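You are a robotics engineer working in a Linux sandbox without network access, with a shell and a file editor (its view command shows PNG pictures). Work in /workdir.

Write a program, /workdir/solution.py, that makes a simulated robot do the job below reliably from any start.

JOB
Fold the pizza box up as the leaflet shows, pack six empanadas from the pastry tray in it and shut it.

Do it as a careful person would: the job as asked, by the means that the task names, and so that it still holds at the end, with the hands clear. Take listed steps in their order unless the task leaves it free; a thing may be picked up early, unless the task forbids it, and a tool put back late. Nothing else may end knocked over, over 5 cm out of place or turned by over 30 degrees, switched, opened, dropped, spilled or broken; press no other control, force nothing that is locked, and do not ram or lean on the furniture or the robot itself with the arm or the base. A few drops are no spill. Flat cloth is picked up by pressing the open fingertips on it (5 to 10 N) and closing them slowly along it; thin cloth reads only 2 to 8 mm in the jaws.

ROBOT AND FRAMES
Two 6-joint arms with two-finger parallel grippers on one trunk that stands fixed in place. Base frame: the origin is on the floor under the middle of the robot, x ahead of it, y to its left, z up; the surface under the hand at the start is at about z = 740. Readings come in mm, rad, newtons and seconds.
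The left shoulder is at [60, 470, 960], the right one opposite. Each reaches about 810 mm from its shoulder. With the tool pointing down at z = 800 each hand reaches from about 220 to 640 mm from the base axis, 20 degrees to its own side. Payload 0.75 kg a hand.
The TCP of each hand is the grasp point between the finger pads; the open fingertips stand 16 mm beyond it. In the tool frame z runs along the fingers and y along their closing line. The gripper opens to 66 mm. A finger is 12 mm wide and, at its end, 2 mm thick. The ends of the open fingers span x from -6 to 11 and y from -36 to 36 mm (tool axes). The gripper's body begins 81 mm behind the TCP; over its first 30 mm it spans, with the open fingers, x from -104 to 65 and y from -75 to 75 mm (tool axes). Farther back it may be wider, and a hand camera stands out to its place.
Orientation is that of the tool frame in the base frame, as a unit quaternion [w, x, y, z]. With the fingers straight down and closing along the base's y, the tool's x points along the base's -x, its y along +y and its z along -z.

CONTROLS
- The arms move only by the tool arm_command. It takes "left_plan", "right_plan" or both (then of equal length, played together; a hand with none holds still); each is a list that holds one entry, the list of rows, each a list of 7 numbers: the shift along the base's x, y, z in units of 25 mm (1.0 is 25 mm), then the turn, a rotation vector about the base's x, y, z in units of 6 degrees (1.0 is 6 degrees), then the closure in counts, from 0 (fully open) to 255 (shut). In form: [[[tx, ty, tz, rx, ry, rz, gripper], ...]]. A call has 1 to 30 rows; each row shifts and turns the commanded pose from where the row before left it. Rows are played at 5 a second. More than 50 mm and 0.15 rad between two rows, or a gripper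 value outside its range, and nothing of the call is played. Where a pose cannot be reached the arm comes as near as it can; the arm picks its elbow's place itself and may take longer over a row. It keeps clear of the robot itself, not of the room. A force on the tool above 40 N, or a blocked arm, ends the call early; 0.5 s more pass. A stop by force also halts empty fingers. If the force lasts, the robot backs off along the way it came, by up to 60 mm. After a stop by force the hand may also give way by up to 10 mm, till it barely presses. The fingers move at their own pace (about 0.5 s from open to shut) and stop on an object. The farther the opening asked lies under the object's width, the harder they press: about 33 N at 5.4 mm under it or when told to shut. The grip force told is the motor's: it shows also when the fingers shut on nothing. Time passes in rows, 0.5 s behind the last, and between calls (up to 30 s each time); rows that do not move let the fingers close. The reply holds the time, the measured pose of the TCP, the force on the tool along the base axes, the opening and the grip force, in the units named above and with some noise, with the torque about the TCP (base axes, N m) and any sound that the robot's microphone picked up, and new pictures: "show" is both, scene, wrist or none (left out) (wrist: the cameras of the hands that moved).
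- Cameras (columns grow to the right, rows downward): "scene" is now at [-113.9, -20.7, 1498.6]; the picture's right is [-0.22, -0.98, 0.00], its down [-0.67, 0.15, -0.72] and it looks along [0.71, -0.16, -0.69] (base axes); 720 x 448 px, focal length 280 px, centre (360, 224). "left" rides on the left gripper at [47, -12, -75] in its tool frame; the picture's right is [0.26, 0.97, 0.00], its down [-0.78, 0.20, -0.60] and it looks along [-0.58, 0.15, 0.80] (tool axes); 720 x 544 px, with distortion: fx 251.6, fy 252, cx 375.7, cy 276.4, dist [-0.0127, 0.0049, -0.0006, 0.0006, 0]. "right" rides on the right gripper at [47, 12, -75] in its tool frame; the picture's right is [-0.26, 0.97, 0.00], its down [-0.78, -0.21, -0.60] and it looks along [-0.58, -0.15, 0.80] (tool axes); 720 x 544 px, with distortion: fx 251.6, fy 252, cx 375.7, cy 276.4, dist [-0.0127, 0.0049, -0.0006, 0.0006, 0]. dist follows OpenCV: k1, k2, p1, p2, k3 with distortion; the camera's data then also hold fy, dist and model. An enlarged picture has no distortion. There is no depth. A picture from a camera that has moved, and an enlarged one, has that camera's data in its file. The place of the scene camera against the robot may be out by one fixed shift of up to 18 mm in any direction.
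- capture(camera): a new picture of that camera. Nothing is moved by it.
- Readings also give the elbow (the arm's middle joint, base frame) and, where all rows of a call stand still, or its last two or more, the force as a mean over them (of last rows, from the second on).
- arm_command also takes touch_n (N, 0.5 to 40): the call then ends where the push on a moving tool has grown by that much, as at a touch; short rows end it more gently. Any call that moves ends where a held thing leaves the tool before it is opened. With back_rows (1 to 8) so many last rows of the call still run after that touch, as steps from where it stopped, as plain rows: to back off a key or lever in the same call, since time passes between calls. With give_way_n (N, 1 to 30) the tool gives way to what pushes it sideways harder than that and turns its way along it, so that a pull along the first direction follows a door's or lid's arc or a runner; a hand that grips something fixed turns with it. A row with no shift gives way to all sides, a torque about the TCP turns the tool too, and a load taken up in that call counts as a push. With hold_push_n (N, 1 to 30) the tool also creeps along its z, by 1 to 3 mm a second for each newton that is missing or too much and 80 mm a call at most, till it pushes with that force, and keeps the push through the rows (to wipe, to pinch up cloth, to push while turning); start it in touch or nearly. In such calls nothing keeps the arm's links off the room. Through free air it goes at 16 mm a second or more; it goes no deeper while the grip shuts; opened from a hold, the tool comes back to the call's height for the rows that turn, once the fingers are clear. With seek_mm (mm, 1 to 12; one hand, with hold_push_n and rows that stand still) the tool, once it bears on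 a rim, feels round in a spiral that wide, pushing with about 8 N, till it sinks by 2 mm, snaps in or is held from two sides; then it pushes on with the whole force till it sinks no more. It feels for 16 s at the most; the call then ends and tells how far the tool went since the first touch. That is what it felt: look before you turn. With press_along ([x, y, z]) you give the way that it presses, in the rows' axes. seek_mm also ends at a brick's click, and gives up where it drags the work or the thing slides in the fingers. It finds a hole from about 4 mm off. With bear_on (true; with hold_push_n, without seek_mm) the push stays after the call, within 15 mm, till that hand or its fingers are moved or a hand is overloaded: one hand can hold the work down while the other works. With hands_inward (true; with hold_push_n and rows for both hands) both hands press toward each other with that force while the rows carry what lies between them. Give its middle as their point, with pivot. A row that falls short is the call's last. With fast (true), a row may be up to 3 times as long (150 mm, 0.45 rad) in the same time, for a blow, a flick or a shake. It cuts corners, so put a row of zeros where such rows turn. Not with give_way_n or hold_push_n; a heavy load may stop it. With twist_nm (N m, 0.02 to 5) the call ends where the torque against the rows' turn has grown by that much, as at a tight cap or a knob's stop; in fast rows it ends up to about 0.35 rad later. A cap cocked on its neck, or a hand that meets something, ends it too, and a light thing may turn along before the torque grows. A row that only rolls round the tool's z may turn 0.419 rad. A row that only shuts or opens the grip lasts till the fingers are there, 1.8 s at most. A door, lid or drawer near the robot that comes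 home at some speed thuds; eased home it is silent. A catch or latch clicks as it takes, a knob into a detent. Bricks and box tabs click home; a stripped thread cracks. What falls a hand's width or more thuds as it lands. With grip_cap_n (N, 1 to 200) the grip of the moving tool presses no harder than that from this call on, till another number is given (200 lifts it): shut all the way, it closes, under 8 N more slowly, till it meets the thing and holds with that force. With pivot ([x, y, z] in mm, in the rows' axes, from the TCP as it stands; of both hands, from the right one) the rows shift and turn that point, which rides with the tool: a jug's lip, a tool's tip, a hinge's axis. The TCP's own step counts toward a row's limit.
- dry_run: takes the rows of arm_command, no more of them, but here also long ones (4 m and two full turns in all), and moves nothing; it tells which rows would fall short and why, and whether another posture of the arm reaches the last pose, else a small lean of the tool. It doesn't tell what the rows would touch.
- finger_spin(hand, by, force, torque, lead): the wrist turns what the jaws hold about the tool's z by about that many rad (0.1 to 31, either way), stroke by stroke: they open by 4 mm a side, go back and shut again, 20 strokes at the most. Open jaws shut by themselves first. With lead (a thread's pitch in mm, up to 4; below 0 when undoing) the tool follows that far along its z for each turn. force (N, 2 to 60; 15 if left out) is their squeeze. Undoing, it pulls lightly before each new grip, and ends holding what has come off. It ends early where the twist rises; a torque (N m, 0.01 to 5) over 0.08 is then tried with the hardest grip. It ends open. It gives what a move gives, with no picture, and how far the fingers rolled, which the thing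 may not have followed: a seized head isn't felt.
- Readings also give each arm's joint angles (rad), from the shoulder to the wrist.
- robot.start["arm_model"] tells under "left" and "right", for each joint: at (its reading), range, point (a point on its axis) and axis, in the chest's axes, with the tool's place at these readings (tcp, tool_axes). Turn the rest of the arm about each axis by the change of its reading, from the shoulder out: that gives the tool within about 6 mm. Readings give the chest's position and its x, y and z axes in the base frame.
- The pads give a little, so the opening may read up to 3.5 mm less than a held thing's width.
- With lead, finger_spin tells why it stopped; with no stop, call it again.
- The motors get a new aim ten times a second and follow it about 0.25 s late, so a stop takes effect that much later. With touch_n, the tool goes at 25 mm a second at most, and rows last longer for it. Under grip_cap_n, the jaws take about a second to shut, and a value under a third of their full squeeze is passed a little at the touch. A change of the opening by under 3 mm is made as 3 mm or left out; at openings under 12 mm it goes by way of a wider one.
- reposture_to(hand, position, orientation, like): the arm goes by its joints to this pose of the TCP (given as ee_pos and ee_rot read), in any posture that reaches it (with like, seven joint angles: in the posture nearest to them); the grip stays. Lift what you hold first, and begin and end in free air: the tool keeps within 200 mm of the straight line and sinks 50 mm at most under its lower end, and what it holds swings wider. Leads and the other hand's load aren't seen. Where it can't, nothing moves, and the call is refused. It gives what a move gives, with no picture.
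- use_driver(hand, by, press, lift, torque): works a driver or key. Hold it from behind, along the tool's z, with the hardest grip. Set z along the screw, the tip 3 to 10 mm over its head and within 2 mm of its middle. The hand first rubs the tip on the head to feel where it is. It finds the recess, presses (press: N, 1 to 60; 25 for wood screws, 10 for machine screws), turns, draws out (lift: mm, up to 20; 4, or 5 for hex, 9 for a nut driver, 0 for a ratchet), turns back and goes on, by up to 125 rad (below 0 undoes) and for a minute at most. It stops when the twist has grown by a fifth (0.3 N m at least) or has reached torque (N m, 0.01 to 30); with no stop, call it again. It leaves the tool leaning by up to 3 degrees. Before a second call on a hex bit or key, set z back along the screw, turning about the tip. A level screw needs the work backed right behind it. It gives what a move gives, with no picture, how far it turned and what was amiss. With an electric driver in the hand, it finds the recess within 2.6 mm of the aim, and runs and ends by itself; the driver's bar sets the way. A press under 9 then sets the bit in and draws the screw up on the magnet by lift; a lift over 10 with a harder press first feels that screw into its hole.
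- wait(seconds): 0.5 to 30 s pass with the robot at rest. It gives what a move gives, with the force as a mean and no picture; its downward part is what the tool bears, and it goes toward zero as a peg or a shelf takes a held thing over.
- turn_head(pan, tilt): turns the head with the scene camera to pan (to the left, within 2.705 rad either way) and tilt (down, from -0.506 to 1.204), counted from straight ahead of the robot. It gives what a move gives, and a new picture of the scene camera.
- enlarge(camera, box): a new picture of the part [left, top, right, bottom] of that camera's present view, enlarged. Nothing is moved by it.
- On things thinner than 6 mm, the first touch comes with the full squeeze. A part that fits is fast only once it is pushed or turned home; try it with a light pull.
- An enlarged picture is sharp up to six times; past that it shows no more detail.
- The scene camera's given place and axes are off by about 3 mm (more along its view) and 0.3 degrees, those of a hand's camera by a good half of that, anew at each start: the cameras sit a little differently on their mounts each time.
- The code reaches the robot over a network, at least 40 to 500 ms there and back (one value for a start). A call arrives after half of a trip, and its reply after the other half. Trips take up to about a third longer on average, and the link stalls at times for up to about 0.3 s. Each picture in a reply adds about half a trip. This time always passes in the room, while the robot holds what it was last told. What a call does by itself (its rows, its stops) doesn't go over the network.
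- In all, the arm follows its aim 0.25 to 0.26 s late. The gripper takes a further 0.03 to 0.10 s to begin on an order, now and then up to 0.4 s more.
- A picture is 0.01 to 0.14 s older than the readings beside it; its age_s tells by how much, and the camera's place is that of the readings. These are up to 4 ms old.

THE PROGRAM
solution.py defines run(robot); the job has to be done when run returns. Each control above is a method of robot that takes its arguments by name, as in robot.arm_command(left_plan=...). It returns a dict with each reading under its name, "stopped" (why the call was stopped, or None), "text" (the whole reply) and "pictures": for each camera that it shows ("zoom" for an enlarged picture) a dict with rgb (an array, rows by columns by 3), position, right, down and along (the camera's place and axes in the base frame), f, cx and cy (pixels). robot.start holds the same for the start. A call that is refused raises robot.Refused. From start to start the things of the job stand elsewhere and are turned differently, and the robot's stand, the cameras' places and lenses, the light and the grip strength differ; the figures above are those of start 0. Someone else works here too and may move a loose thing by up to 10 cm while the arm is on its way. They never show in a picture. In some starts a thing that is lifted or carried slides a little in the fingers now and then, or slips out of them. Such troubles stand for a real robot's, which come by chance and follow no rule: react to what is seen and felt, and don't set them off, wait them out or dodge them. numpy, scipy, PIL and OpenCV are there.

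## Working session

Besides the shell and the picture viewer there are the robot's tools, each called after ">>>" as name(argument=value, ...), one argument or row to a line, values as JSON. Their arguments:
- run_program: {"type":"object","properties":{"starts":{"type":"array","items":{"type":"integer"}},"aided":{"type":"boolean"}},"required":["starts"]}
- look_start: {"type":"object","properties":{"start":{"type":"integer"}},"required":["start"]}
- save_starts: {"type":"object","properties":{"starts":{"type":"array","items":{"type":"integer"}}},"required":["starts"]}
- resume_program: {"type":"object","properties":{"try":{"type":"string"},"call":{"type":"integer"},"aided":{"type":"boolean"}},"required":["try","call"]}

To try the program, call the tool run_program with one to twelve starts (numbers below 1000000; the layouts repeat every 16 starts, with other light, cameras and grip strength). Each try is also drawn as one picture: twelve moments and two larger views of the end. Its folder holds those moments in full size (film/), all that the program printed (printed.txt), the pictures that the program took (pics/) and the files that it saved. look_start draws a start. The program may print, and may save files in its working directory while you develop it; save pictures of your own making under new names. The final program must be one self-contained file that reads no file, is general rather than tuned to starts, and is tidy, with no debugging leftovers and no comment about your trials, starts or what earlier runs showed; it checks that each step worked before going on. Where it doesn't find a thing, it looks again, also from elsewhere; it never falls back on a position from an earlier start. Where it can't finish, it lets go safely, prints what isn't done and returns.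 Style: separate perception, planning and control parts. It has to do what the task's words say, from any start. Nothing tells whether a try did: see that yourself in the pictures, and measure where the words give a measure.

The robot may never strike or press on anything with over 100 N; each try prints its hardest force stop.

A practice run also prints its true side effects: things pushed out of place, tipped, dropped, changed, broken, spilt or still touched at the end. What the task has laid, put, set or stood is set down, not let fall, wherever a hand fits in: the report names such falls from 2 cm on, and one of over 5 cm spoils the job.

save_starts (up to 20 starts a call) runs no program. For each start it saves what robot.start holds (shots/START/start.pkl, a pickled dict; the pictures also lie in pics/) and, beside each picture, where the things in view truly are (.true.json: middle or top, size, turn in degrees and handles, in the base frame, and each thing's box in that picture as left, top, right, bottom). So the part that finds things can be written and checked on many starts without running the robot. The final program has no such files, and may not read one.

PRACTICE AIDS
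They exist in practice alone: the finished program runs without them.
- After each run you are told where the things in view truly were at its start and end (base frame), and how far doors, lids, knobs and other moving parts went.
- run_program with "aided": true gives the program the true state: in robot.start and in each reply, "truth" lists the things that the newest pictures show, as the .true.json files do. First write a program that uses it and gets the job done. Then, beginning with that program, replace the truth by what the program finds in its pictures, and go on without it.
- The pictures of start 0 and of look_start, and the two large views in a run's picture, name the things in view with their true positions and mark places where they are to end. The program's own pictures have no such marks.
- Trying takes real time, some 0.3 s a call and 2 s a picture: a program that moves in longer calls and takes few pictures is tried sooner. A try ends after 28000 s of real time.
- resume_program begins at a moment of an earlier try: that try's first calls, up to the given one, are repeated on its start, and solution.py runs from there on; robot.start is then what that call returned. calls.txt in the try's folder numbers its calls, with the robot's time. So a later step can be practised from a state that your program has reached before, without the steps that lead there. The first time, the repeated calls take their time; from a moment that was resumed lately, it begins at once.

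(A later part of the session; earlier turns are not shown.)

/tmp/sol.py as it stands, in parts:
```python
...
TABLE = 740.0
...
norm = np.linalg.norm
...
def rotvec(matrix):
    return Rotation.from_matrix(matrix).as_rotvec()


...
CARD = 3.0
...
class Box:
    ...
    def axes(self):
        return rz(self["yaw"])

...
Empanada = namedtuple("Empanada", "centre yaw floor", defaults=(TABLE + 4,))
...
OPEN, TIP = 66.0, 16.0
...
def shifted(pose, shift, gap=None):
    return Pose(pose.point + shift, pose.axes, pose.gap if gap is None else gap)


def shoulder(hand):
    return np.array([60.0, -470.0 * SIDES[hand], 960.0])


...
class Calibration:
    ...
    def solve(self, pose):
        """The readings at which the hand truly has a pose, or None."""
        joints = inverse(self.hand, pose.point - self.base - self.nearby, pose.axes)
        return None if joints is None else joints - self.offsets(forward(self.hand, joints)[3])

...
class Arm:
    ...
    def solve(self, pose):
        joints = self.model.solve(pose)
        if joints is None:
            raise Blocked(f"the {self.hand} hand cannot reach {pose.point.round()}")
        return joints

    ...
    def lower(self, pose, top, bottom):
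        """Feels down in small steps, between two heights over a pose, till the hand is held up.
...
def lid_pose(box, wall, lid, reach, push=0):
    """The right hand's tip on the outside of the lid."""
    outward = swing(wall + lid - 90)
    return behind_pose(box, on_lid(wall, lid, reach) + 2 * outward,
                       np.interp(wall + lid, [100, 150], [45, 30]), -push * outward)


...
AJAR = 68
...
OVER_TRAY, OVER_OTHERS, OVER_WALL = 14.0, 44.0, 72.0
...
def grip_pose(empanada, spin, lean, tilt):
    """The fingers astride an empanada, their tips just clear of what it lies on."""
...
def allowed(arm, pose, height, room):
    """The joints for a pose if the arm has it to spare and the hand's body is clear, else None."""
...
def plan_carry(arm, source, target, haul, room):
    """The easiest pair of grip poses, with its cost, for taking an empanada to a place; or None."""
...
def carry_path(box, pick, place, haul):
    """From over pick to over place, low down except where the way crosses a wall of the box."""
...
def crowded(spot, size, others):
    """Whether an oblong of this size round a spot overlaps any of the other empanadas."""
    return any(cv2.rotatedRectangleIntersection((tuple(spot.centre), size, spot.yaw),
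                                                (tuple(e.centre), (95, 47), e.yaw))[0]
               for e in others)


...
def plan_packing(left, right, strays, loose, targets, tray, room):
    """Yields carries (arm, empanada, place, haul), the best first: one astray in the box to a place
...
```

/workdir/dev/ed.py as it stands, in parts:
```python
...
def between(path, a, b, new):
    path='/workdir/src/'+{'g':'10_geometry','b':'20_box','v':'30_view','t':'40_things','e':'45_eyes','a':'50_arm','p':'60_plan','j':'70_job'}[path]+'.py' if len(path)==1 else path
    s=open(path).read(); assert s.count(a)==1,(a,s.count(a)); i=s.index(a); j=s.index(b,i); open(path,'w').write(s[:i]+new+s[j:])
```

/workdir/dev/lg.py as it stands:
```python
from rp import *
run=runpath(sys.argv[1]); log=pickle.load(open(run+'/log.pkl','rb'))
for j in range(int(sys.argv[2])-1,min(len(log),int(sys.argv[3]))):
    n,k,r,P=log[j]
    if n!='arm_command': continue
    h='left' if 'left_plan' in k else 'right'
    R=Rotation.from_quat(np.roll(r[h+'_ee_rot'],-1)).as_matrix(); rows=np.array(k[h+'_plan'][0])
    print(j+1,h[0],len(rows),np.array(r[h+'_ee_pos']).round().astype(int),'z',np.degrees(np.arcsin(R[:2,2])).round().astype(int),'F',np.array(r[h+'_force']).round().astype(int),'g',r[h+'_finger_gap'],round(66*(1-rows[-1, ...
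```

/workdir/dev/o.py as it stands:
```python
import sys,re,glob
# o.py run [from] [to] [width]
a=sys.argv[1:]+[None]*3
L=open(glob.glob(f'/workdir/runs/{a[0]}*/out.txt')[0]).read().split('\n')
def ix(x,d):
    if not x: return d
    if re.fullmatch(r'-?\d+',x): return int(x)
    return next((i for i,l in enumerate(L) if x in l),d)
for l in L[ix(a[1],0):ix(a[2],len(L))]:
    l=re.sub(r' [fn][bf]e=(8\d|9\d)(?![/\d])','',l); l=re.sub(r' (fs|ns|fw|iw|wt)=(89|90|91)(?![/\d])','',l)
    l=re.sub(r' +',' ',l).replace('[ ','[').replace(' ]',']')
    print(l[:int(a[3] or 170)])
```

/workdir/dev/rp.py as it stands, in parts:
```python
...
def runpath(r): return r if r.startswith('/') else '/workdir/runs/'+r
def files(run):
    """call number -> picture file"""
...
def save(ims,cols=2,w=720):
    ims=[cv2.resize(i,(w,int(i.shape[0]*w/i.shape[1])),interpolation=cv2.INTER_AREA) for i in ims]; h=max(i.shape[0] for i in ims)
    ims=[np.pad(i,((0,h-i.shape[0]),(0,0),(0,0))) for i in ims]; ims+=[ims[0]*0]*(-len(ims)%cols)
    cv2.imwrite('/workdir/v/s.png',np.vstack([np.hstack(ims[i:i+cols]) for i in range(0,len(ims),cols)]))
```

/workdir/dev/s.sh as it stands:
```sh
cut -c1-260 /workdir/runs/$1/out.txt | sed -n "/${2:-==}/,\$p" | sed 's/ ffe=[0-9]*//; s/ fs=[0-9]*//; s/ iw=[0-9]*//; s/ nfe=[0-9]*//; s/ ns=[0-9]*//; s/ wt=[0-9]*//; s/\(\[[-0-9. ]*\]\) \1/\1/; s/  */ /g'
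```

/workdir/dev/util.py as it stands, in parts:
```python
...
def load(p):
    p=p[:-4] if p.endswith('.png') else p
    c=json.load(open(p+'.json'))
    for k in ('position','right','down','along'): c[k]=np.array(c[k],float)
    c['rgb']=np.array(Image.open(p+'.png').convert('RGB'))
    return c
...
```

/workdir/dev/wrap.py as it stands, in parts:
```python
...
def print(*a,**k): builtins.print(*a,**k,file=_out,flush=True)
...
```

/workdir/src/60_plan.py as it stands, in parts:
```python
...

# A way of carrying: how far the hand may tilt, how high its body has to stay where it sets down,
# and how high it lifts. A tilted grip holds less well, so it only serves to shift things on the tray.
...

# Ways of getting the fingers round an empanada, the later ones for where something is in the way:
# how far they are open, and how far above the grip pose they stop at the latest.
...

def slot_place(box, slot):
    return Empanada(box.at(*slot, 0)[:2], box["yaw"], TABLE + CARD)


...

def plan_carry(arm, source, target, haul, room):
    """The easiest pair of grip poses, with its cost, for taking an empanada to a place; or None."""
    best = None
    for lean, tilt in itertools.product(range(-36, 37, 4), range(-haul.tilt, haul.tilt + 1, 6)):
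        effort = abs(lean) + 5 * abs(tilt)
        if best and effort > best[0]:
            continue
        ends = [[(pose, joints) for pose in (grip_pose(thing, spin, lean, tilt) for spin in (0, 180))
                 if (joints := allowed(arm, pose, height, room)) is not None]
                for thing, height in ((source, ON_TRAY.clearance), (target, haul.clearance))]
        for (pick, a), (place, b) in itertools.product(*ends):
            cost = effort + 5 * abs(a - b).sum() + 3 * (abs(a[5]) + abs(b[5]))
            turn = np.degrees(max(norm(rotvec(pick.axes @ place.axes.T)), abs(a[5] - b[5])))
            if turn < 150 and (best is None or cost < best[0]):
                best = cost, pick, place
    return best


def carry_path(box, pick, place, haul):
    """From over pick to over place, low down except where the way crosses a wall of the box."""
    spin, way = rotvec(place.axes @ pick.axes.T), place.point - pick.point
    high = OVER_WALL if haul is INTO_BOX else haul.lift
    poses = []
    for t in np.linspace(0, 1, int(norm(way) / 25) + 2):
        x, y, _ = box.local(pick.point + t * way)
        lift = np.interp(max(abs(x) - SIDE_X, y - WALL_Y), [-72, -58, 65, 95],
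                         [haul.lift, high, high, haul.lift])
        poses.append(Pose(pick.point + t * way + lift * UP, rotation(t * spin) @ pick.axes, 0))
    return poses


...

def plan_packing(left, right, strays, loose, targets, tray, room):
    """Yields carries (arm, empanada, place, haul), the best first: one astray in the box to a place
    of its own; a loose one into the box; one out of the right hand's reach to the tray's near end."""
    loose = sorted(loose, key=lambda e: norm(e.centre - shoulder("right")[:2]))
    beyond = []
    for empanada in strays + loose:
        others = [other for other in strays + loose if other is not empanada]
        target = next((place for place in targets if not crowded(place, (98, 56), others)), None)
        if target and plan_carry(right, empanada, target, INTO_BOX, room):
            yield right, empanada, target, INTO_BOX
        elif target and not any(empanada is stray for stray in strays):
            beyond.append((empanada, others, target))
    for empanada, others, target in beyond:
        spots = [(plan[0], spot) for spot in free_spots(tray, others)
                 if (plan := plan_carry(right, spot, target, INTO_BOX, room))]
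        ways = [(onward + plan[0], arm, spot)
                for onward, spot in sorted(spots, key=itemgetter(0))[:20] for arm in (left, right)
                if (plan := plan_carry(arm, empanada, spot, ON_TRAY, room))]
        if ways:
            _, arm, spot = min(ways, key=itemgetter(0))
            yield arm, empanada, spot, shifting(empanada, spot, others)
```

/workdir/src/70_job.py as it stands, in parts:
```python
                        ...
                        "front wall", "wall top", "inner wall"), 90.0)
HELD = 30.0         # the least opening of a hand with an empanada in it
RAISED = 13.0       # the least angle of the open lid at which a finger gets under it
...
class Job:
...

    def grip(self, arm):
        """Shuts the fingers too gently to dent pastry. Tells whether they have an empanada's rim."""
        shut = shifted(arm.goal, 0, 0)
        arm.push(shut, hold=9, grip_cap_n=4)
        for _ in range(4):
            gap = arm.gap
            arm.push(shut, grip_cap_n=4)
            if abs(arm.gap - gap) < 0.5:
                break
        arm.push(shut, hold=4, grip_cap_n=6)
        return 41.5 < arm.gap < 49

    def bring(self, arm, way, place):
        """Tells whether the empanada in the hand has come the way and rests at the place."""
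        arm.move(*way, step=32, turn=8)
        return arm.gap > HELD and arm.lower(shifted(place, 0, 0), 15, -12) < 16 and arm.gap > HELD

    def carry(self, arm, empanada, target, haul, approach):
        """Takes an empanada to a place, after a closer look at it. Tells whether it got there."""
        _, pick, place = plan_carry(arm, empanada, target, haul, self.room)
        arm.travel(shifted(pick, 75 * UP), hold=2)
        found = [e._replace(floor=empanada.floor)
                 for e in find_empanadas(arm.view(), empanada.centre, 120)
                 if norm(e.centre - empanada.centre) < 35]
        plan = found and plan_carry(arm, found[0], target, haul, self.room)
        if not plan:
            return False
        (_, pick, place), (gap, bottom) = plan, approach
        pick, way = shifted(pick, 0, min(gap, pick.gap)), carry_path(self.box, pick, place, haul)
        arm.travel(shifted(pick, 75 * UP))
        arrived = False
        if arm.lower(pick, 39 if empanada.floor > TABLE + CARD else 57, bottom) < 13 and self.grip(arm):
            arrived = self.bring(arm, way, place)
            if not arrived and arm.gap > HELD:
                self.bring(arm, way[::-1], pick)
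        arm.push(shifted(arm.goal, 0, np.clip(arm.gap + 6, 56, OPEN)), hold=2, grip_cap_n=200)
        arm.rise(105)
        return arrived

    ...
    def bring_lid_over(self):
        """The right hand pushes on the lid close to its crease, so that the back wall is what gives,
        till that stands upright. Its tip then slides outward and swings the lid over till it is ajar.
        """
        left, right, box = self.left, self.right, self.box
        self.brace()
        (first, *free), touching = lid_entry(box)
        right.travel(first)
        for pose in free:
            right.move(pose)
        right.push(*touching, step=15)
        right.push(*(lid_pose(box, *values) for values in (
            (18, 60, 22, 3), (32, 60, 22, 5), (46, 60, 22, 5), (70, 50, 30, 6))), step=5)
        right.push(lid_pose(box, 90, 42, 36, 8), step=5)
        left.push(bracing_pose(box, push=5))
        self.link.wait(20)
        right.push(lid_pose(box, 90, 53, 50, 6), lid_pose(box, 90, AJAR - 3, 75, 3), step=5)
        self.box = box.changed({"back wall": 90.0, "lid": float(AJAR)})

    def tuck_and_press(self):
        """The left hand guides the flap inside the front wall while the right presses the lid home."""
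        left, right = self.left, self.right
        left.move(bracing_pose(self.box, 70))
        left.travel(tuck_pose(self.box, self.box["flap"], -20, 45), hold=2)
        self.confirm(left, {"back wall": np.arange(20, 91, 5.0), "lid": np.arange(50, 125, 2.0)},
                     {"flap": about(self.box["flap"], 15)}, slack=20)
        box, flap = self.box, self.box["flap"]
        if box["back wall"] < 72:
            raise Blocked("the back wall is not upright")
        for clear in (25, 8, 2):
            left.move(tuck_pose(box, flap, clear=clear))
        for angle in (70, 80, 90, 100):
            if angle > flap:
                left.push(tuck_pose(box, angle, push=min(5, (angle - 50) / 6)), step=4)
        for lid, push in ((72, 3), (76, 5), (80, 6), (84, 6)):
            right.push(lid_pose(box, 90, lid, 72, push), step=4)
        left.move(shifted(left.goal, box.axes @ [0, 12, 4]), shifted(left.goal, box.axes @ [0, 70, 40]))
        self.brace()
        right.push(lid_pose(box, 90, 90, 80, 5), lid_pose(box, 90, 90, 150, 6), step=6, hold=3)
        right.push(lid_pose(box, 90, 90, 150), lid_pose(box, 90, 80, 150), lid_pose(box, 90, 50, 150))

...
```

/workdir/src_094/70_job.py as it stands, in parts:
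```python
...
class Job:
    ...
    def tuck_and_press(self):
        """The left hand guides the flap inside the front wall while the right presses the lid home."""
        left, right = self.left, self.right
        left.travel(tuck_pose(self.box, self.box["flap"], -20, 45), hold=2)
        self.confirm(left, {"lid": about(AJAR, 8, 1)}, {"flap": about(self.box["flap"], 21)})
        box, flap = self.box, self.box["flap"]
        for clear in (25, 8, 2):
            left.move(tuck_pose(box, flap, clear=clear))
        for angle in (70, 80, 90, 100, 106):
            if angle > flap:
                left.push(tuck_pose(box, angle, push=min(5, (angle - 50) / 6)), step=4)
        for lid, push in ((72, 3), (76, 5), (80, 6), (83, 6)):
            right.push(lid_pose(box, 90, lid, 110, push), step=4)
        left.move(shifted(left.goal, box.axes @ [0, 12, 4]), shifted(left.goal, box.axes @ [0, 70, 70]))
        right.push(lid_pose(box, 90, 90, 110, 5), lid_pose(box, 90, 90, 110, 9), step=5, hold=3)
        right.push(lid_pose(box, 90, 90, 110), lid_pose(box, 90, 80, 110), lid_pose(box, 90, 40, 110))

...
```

```bash
cd /workdir; bash dev/s.sh 099_start41 | sed 's/ g 0.0//; s/ fbe=[0-9]*//; s/ fw=[0-9]*//g; s/ nbe=.. nw=..//' | tail -n +4 | head -50; for s in 38 43; do echo; python3 dev/o.py 094_start$s | sed -n '/^CK6/,$p' | cut -c1-170 | tail -22; done
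```

```text
 1946 r [ -0. -176. 40.] F [ 2. -2. 2.] bw=22 f=48 l=60 [ 413.3 -221.3 -1.8]
 1947 r [ -3. -113. 73.] F [ 1. -3. -3.] bw=70 f=48 l=56 [ 413. -219.3 -2.1]
 1949 r [ -5. -86. 76.] F [-1. -2. -2.] bw=87 f=48 l=56 [ 413. -219.3 -2.1]
 1950 l [ 2. 113. 34.] F [ 0. 4. -4.] bw=89 f=48 l=56 [ 412.7 -222.3 -1.8]
 1952 r [ -2. -46. 82.] F [-4. -4. 2.] bw=90 f=49 l=69 [ 412.7 -223.3 -1.8]
 over bw=90 f=49 l=69 [ 412.7 -223.3 -1.8]
 1958 l [ -0. 186. 89.] F [ 5. -5. -3.] bw=90 f=49 l=69 [ 412.7 -223.3 -1.8]
 look#28 404,-218,-1 e[-8.2 5.6 1.1] s0.47 w0.62 [-1. 0.8 0.5] bw=86/90 l=74/69 f=45/49 
 1966 l [-41. 148. 86.] F [-4. 5. 1.] bw=90 f=49 l=69 [ 412.7 -223.3 -1.8]
 1966 l [-39. 130. 86.] F [-5. 7. 1.] bw=90 f=49 l=69 [ 412.7 -223.3 -1.8]
 1966 l [-40. 125. 86.] F [-4. 7. 0.] bw=90 f=49 l=69 [ 412.7 -223.3 -1.8]
 1969 l [-40. 111. 71.] F [-5. 11. -0.] bw=90 f=74 l=69 [ 412.7 -223.3 -1.8]
 1969 l [-40. 105. 68.] F [-5. 11. 0.] bw=90 f=83 l=69 [ 412.7 -223.3 -1.8]
 1969 l [-40. 99. 65.] F [-6. 11. 1.] bw=90 f=93 l=69 [ 412.7 -223.3 -1.8]
 1969 l [-40. 91. 63.] F [-6. 12. 0.] bw=90 f=104 l=69 [ 412.7 -223.3 -1.8]
 1971 r [ -1. -44. 80.] F [-9. -9. 16.] bw=90 f=103 l=72 [ 413.3 -222.7 -1.3]
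 1971 r [ -0. -42. 74.] F [-3. -3. 15.] bw=90 f=108 l=77 [ 414.3 -222.3 -1.3]
 1971 r [ -0. -42. 73.] F [-6. -8. 22.] bw=90 f=107 l=78 [ 414.3 -222.3 -1.3]
 1971 r [ 0. -42. 71.] F [ -9. -10. 27.] bw=90 f=106 l=80 [ 414.3 -222.3 -1.3]
 1972 l [-39. 163. 103.] F [ 6. -7. -1.] bw=88 f=86 l=93 [ 413. -220.3 -1. ]
 1974 r [ 6. 31. 56.] F [ -2. -11. 15.] bw=88 f=88 l=91 [ 417.8 -217.3 -0.6]
 1975 r [ -0. 2. 149.] F [ 3. 2. -3.] bw=89 f=86 l=93 [ 418. -217.3 -0.5]
 tucked bw=89 f=86 l=93 [ 418. -217.3 -0.5]
 look#72 410,-222,-0 e[-7.8 2.6 0.2] s0.55 bw=89/89 l=90/93 
CK8 call 73 t 2245 real 259 bw=89 f=86 l=93 [ 418. -224.7 -0.5]
DONE ([(49, -59, 17, 0, 0), (-58, -56, 17, -1, 0), (55, -3, 17, 1, 0), (-59, -2, 17, 0, 0), (50, 59, 17, -1, 0), (-56, 60, 17, -1, 0)], [])
END real 260 cpu 15

 packed 5 strays 0 loose 1 tray [355.1 46.6]
 hover err [5.2 6.8] 4 scene err [5.5 -1.5]
 carry right [430.5 97.5] False ([(48, -60, 17, 0, 0), (-59, -64, 17, -6, 0), (50, -7, 17, -2, 0), (-50, -2, 17, 0, 0), (48, 57, 17, 0, 0)], [[338.0, 49.0]])
 look#1176 410,-207,3 e[2.4 -0.6 -0.1] s0.65 bw=9/7 l=9/11 
 packed 5 strays 0 loose 1 tray [355. 46.6]
 hover err [5.2 6.] 4 scene err [5.4 -0.9]
 carry right [430.4 98.1] False ([(48, -60, 17, 0, 0), (-59, -64, 17, -6, 0), (50, -7, 17, -2, 0), (-50, -2, 17, 0, 0), (48, 57, 17, 0, 0)], [[338.0, 49.0]])
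 look#1186 410,-207,3 e[2.4 -0.5 -0.1] s0.67 bw=8/7 l=9/11 
 packed 5 strays 0 loose 1 tray [355. 46.6]
 hover err [5.3 6.] 4 scene err [5.4 -1.5]
 carry right [430.4 97.5] False ([(48, -60, 17, 0, 0), (-59, -64, 17, -6, 0), (50, -7, 17, -2, 0), (-50, -2, 17, 0, 0), (48, 57, 17, 0, 0)], [[338.0, 49.0]])
 look#1196 410,-207,3 e[2.4 -0.6 -0.1] s0.67 bw=8/7 l=9/11 
 packed 5 strays 0 loose 1 tray [355.1 46.6]
 hover err [5.2 6.] 3 scene err [5.3 -0.8]
 carry right [430.3 98.2] False ([(48, -60, 17, 0, 0), (-59, -64, 17, -6, 0), (50, -7, 17, -2, 0), (-50, -2, 17, 0, 0), (48, 57, 17, 0, 0)], [[338.0, 49.0]])
 look#1206 410,-207,3 e[2.4 -0.7 -0.1] s0.67 bw=8/7 l=9/11 
 packed 5 strays 0 loose 1 tray [354.9 46.7]
 hover err [5.4 4.5] 2 scene err [5.3 -1.4]
 carry right [430.3 97.6] False ([(48, -60, 17, 0, 0), (-59, -64, 17, -6, 0), (50, -7, 17, -2, 0), (-50, -2, 17, 0, 0), (48, 57, 17, 0, 0)], [[338.0, 49.0]])
FAILED Failure('not all six empanadas are in the box') ['pack:1905', 'insist:2043', 'insist:1534'] bw=7 fw=96 f=51 iw=96 l=11 nw=97 wt=83 [407.3 -206.9 2.7]
END real 3327 cpu 148


 packed 5 strays 0 loose 1 tray [510.4 116.2]
 look#1193 415,-209,1 e[4.1 1.1 -0.2] s0.59 bw=9/8 l=8/9 
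 packed 5 strays 0 loose 1 tray [509.8 116.2]
 look#1198 415,-209,1 e[4.1 1.2 -0.2] s0.61 bw=9/8 l=8/9 
 packed 5 strays 0 loose 1 tray [510.5 116.2]
 look#1203 415,-209,1 e[4.1 1.2 -0.3] s0.61 bw=9/8 l=8/9 
 packed 5 strays 0 loose 1 tray [509.8 116.2]
 look#1208 415,-209,1 e[4.1 1.2 -0.3] s0.61 bw=9/8 l=8/9 
 packed 5 strays 0 loose 1 tray [510.5 116.1]
 look#1213 415,-209,1 e[4.1 1.2 -0.3] s0.60 bw=9/8 l=7/9 
 packed 5 strays 0 loose 1 tray [509.9 116.3]
 look#1218 415,-210,1 e[4.1 1.1 -0.2] s0.63 bw=9/8 l=8/9 
 packed 5 strays 0 loose 1 tray [510.4 116.1]
 look#1223 415,-209,1 e[4.2 1.2 -0.3] s0.60 bw=9/8 l=7/9 
 packed 5 strays 0 loose 1 tray [510.4 116.1]
 look#1228 415,-209,1 e[4.1 1.1 -0.2] s0.59 bw=9/8 l=8/9 
 packed 5 strays 0 loose 1 tray [510.5 116.4]
 look#1233 415,-209,1 e[4.1 1.2 -0.3] s0.60 bw=9/8 l=8/9 
 packed 5 strays 0 loose 1 tray [510.4 116.4]
FAILED Failure('not all six empanadas are in the box') ['pack:1905', 'insist:2043', 'insist:1534'] bw=8 fw=96 f=48 iw=98 l=9 nw=96 wt=80 [411. -210.6 1.1]
END real 3363 cpu 188
```

```bash
cd /workdir; python3 - <<'E'
import sys; sys.path.insert(0,'dev'); from ed import *
sub('j','lid_pose(box, 90, AJAR - 3, 75, 3)','lid_pose(box, 90, AJAR - 5, 72, 3),\n                   lid_pose(box, 90, AJAR - 2.5, 95, 2)')
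sub('j','lid_pose(box, 90, lid, 72, push)','lid_pose(box, 90, lid, 92, push)')
sub('j','((72, 3), (76, 5), (80, 6), (84, 6))','((72, 3), (76, 5), (80, 6), (83, 6))')
sub('j','lid_pose(box, 90, 90, 80, 5)','lid_pose(box, 90, 90, 95, 5)')
E
cd dev; python3 - <<'E'
from rp import *
J,T=pickle.load(open('../runs/094_start43/ck6.pkl','rb'))
L,R=J['left'],J['right']; room=J['room']; print(room,J['tray'].round(),L.model.base,R.model.base,np.degrees(L.model.values[:6]))
log=pickle.load(open('../runs/094_start43/log.pkl','rb'))
for k in (0,len(log)-1,len(log)-2):
  print([(t['centre'],t['yaw']) for t in log[k][2].get('truth',[]) if t['name']=='empanada' and t['centre'][1]>-80])
e=Empanada(np.array([604.,52]),92)
for tilt in range(-30,31,6):
    row=''
    for lean in range(-44,45,4):
        c='.'
        for spin in (0,180):
            p=grip_pose(e,spin,lean,tilt)
            if allowed(L,p,42,room) is not None: c='#'; break
            if allowed(L,p,25,room) is not None: c='o'
            elif c=='.' and L.model.solve(p) is not None: c='r' if L.model.solve(p)[2]<.68 else 'c'
        row+=c
    print(f'{tilt:4d}',row)
E
python3 o.py 094_start43 | sed -n '/^CK6/,$p' | grep -E "carry|grip" | cut -c1-80
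```

```text
760.0 [[372.   2.]
 [644.  -6.]
 [651. 229.]
 [379. 237.]] [-3.8  5.8  0.1] [1.2 0.8 0.6] [-1.2  0.2 -0.5  4.4 -2.5  3.4]
[([588.0, 171.0, 758.0], -89.0), ([422.0, 175.0, 758.0], -87.0), ([505.0, 173.0, 758.0], -93.0), ([502.0, 57.0, 758.0], -88.0), ([419.0, 59.0, 758.0], -94.0), ([585.0, 55.0, 758.0], -95.0)]
[([600.0, 51.0, 758.0], -101.0)]
[([600.0, 51.0, 758.0], -101.0)]
 -30 ..............#oocccccc
 -24 ...............rooccccc
 -18 .................oocccc
 -12 ....................ccc
  -6 .......................
   0 .......................
   6 .......................
  12 oo#....................
  18 ooo###.................
  24 cooo####...............
  30 cccooo###..............
 grip right 44.8 True lean [1.2 20.]
 carry right [427.3 59.4] True ([(53, -60, 17, 0, 0)], [])
 grip left 44.3 True lean [0.1 -12.]
 carry left [510.6 57.3] True ([(53, -60, 17, 0, 0)], [[503.0, 115.0]])
 grip right 44.6 True lean [0.3 20.]
 carry right [425. 58.5] True ([(53, -60, 17, 0, 0), (-51, -60, 17, 0, 0)], [])
 grip left 44.6 True lean [0. 0.]
 carry left [430.5 175.7] True ([(53, -60, 17, 0, 0), (-51, -60, 17, 0, 0)], [[5
 grip right 44.8 True lean [0.3 20.]
 carry right [423. 58.4] True ([(53, -60, 17, 0, 0), (-51, -60, 17, 0, 0), (53, 
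 grip left 34.6 False lean [14.8 -21.6]
 carry left [592.8 54.1] False ([(53, -60, 17, 0, 0), (-51, -60, 17, 0, 0), (53,
 grip left 15.4 False lean [13.9 -25.7]
 carry left [598.9 53.1] False ([(53, -60, 17, 0, 0), (-51, -60, 17, 0, 0), (53,
 grip left 44.8 True lean [0. -0.]
 carry left [513.6 173.4] True ([(53, -60, 17, 0, 0), (-51, -60, 17, 0, 0), (53,
 grip right 44.1 True lean [0.7 20.]
 carry right [423.3 55.5] True ([(53, -60, 17, 0, 0), (-51, -60, 17, 0, 0), (53,
 grip left 44.5 True lean [-1.1 -24.]
 carry left [596.9 170.3] True ([(53, -60, 17, 0, 0), (-51, -60, 17, 0, 0), (53,
 grip right 44.6 True lean [-0. 20.]
 carry right [423.1 60.4] True ([(52, -61, 17, 1, 0), (-52, -61, 17, 0, 0), (53,
```

```bash
cd /workdir; python3 - <<'E'
import sys; sys.path.insert(0,'dev'); from ed import *
between('p','# A way of carrying:','# Ways of getting the fingers','''# A way of carrying: how far the hand may tilt and how askew it may grip, the widest opening at
# which that grip counts as sound, how high the hand's body has to stay where it sets down, and how
# high it lifts. Tilted and askew grips hold less well, so they only serve to shift things on the tray.
Haul = namedtuple("Haul", "tilt skew widest clearance lift")
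INTO_BOX, ON_TRAY = Haul(0, 0, 49, 60, OVER_OTHERS), Haul(18, 24, 54, 42, OVER_OTHERS)

''')
between('p','def plan_carry(arm','def carry_path','''def plan_carry(arm, source, target, haul, room):
    """The easiest pair of grip poses, with its cost, for taking an empanada to a place; or None."""
    def grips(thing, skew, height):
        poses = (grip_pose(thing, spin + skew, lean, tilt) for spin in (0, 180))
        return [(pose, joints) for pose in poses
                if (joints := allowed(arm, pose, height, room)) is not None]

    best = None
    for effort, lean, tilt, skew in sorted(
            (abs(lean) + 5 * abs(tilt) + 1.5 * abs(skew), lean, tilt, skew)
            for lean in range(-36, 37, 4) for tilt in range(-haul.tilt, haul.tilt + 1, 6)
            for skew in range(-haul.skew, haul.skew + 1, 8)):
        if best and effort > best[0] - 10:
            break
        for pick, a in grips(source, skew, ON_TRAY.clearance):
            for place, b in grips(target, 0, haul.clearance):
                cost = effort + 5 * abs(a - b).sum() + 3 * (abs(a[5]) + abs(b[5]))
                turn = np.degrees(max(norm(rotvec(pick.axes @ place.axes.T)), abs(a[5] - b[5])))
                if turn < 150 and (best is None or cost < best[0]):
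                    best = cost, pick, place
    return best


''')
between('p','def plan_packing(','    for empanada, others, target in beyond:','''def plan_packing(left, right, strays, loose, targets, tray, room):
    """Yields carries (arm, empanada, place, haul), the best first: one astray in the box to a place
    of its own; a loose one into the box; a loose one to a spot that the right hand reaches easily."""
    loose = sorted(loose, key=lambda e: norm(e.centre - shoulder("right")[:2]))
    waiting = []
    for empanada in strays + loose:
        others = [other for other in strays + loose if other is not empanada]
        target = next((place for place in targets if not crowded(place, (98, 56), others)), None)
        if target and plan_carry(right, empanada, target, INTO_BOX, room):
            yield right, empanada, target, INTO_BOX
        if target and not any(empanada is stray for stray in strays):
            waiting.append((empanada, others, target))
''')
sub('p','for empanada, others, target in beyond:','for empanada, others, target in waiting:')
sub('j','    def grip(self, arm):','    def grip(self, arm, haul):')
sub('j','return 41.5 < arm.gap < 49','return 41.5 < arm.gap < haul.widest')
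sub('j','''        if arm.lower(pick, 39 if empanada.floor > TABLE + CARD else 57, bottom) < 13 and self.grip(arm):''','''        top = 39 if empanada.floor > TABLE + CARD else 57
        if arm.lower(pick, top, bottom) < 13 and self.grip(arm, haul):''')
E
python3 dev/o.py 094_start35 | sed -n '/^CK6/,$p' | cut -c1-200 | head -60
```

```text
CK6 call 682 t 1540 real 2192 bw=7 fw=99 f=48 iw=97 l=11 nw=97 wt=82 [403.3 -205.7 -0.7]
== packing six empanadas
 look#686 403,-211,-1 e[-0.6 -5.3 -0.] s0.68 bw=9/7 l=9/11 
 packed 0 strays 0 loose 6 tray [437. 108.3]
 hover err [3.3 -3.9] 1 scene err [2.8 -6.7]
 lower 0.6/-3 xy[0.7 0.7]
 grip right 44.6 True lean [-0.7 3.9]
 stop#709 held bring:1840
 carry right [369.8 35.3] False ([(70, 36, 20, 50, 136)], [])
 look#715 403,-211,-1 e[-0.5 -5.4 -0.] s0.69 bw=9/7 l=9/11 
 packed 0 strays 1 loose 5 tray [435.5 108.]
 hover err [7. -6.6] 2 scene err [10.4 -8.2]
 lower 0.4/-3 xy[0.7 1.7]
 grip right 31.4 False lean [-0. -0.]
 carry right [484.4 -178.2] False ([(70, 36, 20, 50, 136)], [])
 look#743 407,-208,-1 e[-0.9 -5.6 0.] s0.64 bw=9/7 l=8/11 
 packed 0 strays 1 loose 5 tray [437. 108.3]
 hover err [5.6 -6.3] 2 scene err [9.5 -8.4]
 lower 1.9/4 xy[2. 1.1]
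 grip right 31.4 False lean [-0. -0.]
 carry right [488.5 -175.4] False ([(69, 37, 20, 51, 136)], [])
 look#769 410,-207,-1 e[-0.7 -5.3 -0.] s0.66 bw=9/7 l=9/11 
 packed 0 strays 1 loose 5 tray [437.4 108.2]
 hover err [6.4 -5.1] 0 scene err [9.8 -7.]
 lower 6.8/7 xy[1.9 0.8]
 grip right 32.7 False lean [0. 0.]
 carry right [489.8 -173.] False ([(69, 36, 20, 51, 136)], [])
 look#794 410,-207,-1 e[-0.7 -5.2 -0.] s0.67 bw=9/7 l=9/11 
 packed 0 strays 1 loose 5 tray [436.7 108.2]
 hover err [4. -8.8] -1 scene err [2.1 -6.6]
 lower -3.7/-6 xy[1.7 -1.4]
 grip left 43.9 True lean [-0. 0.]
 lower -3.8/-6 xy[0.9 -1.]
 carry left [450.1 52.4] True ([(69, 36, 20, 51, 136)], [[440.0, 116.0]])
 look#835 410,-207,-1 e[-0.7 -5.2 -0.] s0.67 bw=9/7 l=9/11 
 packed 0 strays 1 loose 5 tray [441.3 108.9]
 hover err [6.5 -5.] 1 scene err [10.1 -7.]
 lower 5.9/3 xy[0.1 -0.]
 grip right 32.3 False lean [-0. -0.]
 carry right [490.1 -174.] False ([(70, 36, 20, 52, 136)], [])
 look#862 410,-206,-1 e[-0.9 -5.5 0.1] s0.68 bw=9/7 l=8/11 
 packed 0 strays 1 loose 5 tray [441. 108.8]
 hover err [6.3 -5.3] 0 scene err [9.4 -7.5]
 lower 0.6/-3 xy[0.1 0.3]
 grip right 31.4 False lean [-0. -0.]
 carry right [491.4 -174.5] False ([(74, 32, 20, 51, 136)], [])
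 look#890 413,-208,-1 e[-1. -5.5 -0.1] s0.66 bw=9/7 l=9/11 
 packed 0 strays 1 loose 5 tray [440.8 108.9]
 hover err [7.2 -5.2] 2 scene err [10.3 -7.3]
 lower 3.2/4 xy[-2.1 -0.9]
 grip right 31.4 False lean [-0. -0.]
 carry right [499.3 -179.3] False ([(73, 34, 20, 51, 136)], [])
 look#916 419,-206,-3 e[-0.5 -5.5 0.] s0.66 bw=9/7 l=8/11 
 packed 0 strays 1 loose 5 tray [441.1 108.9]
 hover err [7.2 -4.9] 1 scene err [10.4 -8.1]
 lower 4.4/7 xy[-1.5 -0.4]
 grip right 32.0 False lean [-0. -0.]
 carry right [504.4 -178.1] False ([(75, 35, 20, 52, 136)], [])
 look#941 423,-207,-3 e[-0.5 -5.2 0.] s0.64 bw=9/7 l=9/11 
 packed 0 strays 1 loose 5 tray [441. 108.8]
```

```bash
cd /workdir; python3 - <<'E'
import sys; sys.path.insert(0,'dev'); from ed import *
between('p','# Ways of getting the fingers','def slot_place','''# Ways of gripping an empanada, the later ones for where it has turned over or something is in the
# way: how far the fingers are open, how far above the grip pose they stop at the latest, and the
# narrowest opening at which the grip counts as sound.
Approach = namedtuple("Approach", "gap bottom narrowest")
APPROACHES = (Approach(OPEN, -12, 41.5), Approach(56, -12, 29), Approach(58, 4, 41.5),
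              Approach(53, 7, 41.5))


''')
sub('j','    def grip(self, arm, haul):','    def grip(self, arm):')
sub('j','''Tells whether they have an empanada's rim."""''','''Gives the opening at which they come to rest."""''')
sub('j','return 41.5 < arm.gap < haul.widest','return arm.gap')
sub('j','''        (_, pick, place), (gap, bottom) = plan, approach
        pick, way = shifted(pick, 0, min(gap, pick.gap)), carry_path(self.box, pick, place, haul)
''','''        pick, place = shifted(plan[1], 0, min(approach.gap, plan[1].gap)), plan[2]
        way = carry_path(self.box, pick, place, haul)
''')
sub('j','''        if arm.lower(pick, top, bottom) < 13 and self.grip(arm, haul):''','''        if (arm.lower(pick, top, approach.bottom) < 13
                and approach.narrowest < self.grip(arm) < haul.widest):''')
sub('j','HELD = 30.0 ','HELD = 25.0 ')
E
python3 dev/o.py 094_start36 | sed -n '/^CK3/,$p' | cut -c1-200 | head -40;  python3 dev/o.py 094_start45 | sed -n '/^CK1/,$p' | cut -c1-200 | head -40
```

```text
CK3 call 381 t 865 real 1175 fs=80 iw=1 ns=82 wt=63 [398.3 -265.3 0.7]
== folding the front wall up and over and locking its tabs
 look#386 404,-259,1 e[5.9 5.9 0.3] s0.69 w0.74 [-2.7 -0.7 -0.3] fw=-0/0 
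 stroke front wall aim 91 sq 10 full False
 look#397 402,-259,1 e[6.1 6. 0.1] s0.70 w0.62 [-1.3 0.1 1.2] fw=17/21 
 stroke front wall aim 91 sq 11 full False
 look#408 400,-265,1 e[5.8 5.8 0.3] s0.62 w0.52 [0.1 1.1 -0.1] fw=37/37 
 stroke front wall aim 91 sq 10 full True
 look#419 400,-266,1 e[6.2 6.1 0.5] s0.67 w0.63 [3.1 -0.6 -3.5] fw=51/52 
 look#423 400,-266,1 e[6.3 6.1 0.4] s0.67 w0.64 [-0.5 0.4 1.1] 
 look#432 401,-263,1 e[6.1 5.8 0.2] s0.60 w0.48 [0.4 1. 0.] wt=62/59 
 stop#436 held raise_front:1662
 raised bw=-3 fs=86 fw=58 iw=6 ns=87 wt=101 [457.8 -244.2 10.]
 look#440 384,-275,7 e[-74.2 -30.6 -2.8] s0.08 fw=74/58 wt=72/101 iw=5/6 fs=88/86 ns=88/87 WRONG
 look#452 431,-211,0 e[200.8 604.8 -6.1] s0.20 fw=90/53 wt=90/90 iw=90/4 fs=83/84 ns=158/87 WRONG
 look#453 431,-220,0 e[201.5 596.6 -6.] s0.22 fw=90/53 wt=90/90 iw=90/4 fs=90/84 ns=152/87 WRONG
FAILED Failure('the box cannot be made out') ['fold_front:1747', 'insist:2043', 'insist:1529', 'a:2041', 'attempt:1741', 'front_is_up:1725', 'look:1450'] bw=-3 fs=84 fw=5
END real 1450 cpu 73

CK1 call 237 t 534 real 694 fbe=-7 ffe=-7 fs=85 nbe=-9 nfe=-9 ns=86 [443.8 -338.8 -1.4]
== turning the ears in
 look#241 441,-338,-2 e[-2.8 1.2 -0.4] s0.64 w0.59 [0.4 -0. 0.4] ns=85/86 nfe=-9/-9 
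 look#251 419,-359,-13 e[-2.5 1.4 0.1] s0.68 w0.40 [-1.9 -0.3 -0.8] nfe=83/82 ns=84/84 
 look#255 419,-358,-13 e[-2.3 1.7 0.1] s0.72 w0.79 [-0.6 -1.8 -2.] ns=83/84 nbe=-9/-9 
 !!#257 right hand OOR: row 1 (row 1: the arm would meet the robot's body; short by 18.0 mm and 0.017 rad)
 BLOCKED the right hand was stopped ['turn_ear:1627', 'move:948', 'push:944']
 look#260 419,-359,-13 e[-2.3 1.7 0.1] s0.70 
 look#263 419,-358,-13 e[-2.3 1.7 0.1] s0.72 w0.76 [-0.5 -0.9 -1.2] ns=83/84 nbe=-9/-9 
 !!#265 right hand OOR: row 1 (row 1: the arm would meet the robot's body; short by 21.0 mm and 0.0 rad)
 BLOCKED the right hand was stopped ['turn_ear:1627', 'move:948', 'push:944']
 look#268 419,-359,-13 e[-2.3 1.7 0.1] s0.70 
 look#271 419,-358,-13 e[-2.3 1.7 0.1] s0.72 w0.75 [0.4 -0.6 -1.2] ns=83/84 nbe=-10/-9 
 !!#273 right hand OOR: row 1 (row 1: the arm would meet the robot's body; short by 13.0 mm and 0.0 rad)
 BLOCKED the right hand was stopped ['turn_ear:1627', 'move:948', 'push:944']
 look#276 419,-359,-13 e[-2.3 1.7 0.1] s0.72 
 look#279 419,-358,-13 e[-2.3 1.7 0.1] s0.71 w0.74 [-0.7 0. -0.8] ns=83/84 nbe=-9/-9 
 !!#281 right hand OOR: row 1 (row 1: the arm would meet the robot's body; short by 13.0 mm and 0.0 rad)
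 BLOCKED the right hand was stopped ['turn_ear:1627', 'move:948', 'push:944']
 look#284 419,-358,-13 e[-2.3 1.7 0.1] s0.72 
FAILED Failure('the near back ear does not stay in') ['fold_ears:1639', 'insist:2043', 'insist:1534'] fbe=-7 fs=84 nbe=-9 ns=84 [421.1 -360.2 -12.9]
END real 791 cpu 48
```

```bash
cd /workdir/dev; python3 lg.py 094_start36 428 443 | cut -c1-220; python3 - <<'E'
from rp import *
log,F=files(runpath('094_start36'))
ks=[k for k in sorted(F) if 428<=k<=446]; print([(k,F[k].split('/')[-1]) for k in ks])
save([cv2.imread(F[k]) for k in ks[:4]],2,640)
E
```

```text
428 r 13 [ 422 -170  762] z [-2 17] F [ 1  4 22] g 40.8 41 f 0  
429 r 9 [ 417 -171  771] z [-5 44] F [ 0  2 21] g 51.3 53 f 0  
430 l 8 [ 336 -162  844] z [ 11 -34] F [-4 10  2] g 0.0 0 f 26  
433 l 3 [ 337 -158  816] z [ 12 -33] F [ 1 -1  1] g 0.0 0 f 26  
434 l 9 [ 336 -157  800] z [ 11 -33] F [  6 -10  19] g 0.0 0 f 25  
435 r 8 [ 421 -231  812] z [-4 44] F [ 4  1 -5] g 65.9 66 f 0  
436 r 9 [ 482 -173  837] z [-12  -4] F [-2 -1 -1] g 55.6 56 f 4 STOP 
437 l 2 [ 323 -140  750] z [  9 -28] F [-2  6  2] g 0.0 0 f 26  
438 r 2 [ 482 -172  850] z [-11  -4] F [ 9  5 -3] g 55.6 56 f 4  
441 r 3 [ 482 -173  870] z [-11  -4] F [ 4  0 -4] g 54.3 56 f 26  
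442 r 2 [ 482 -174  870] z [-11  -4] F [12  6 -4] g 54.3 56 f 27  
443 r 30 [ 483 -539  959] z [-8  1] F [ 6 -1  0] g 65.9 66 f 0  
[(431, '480_zoom.png'), (432, '481_left.png'), (439, '488_scene.png'), (440, '489_zoom.png')]
```

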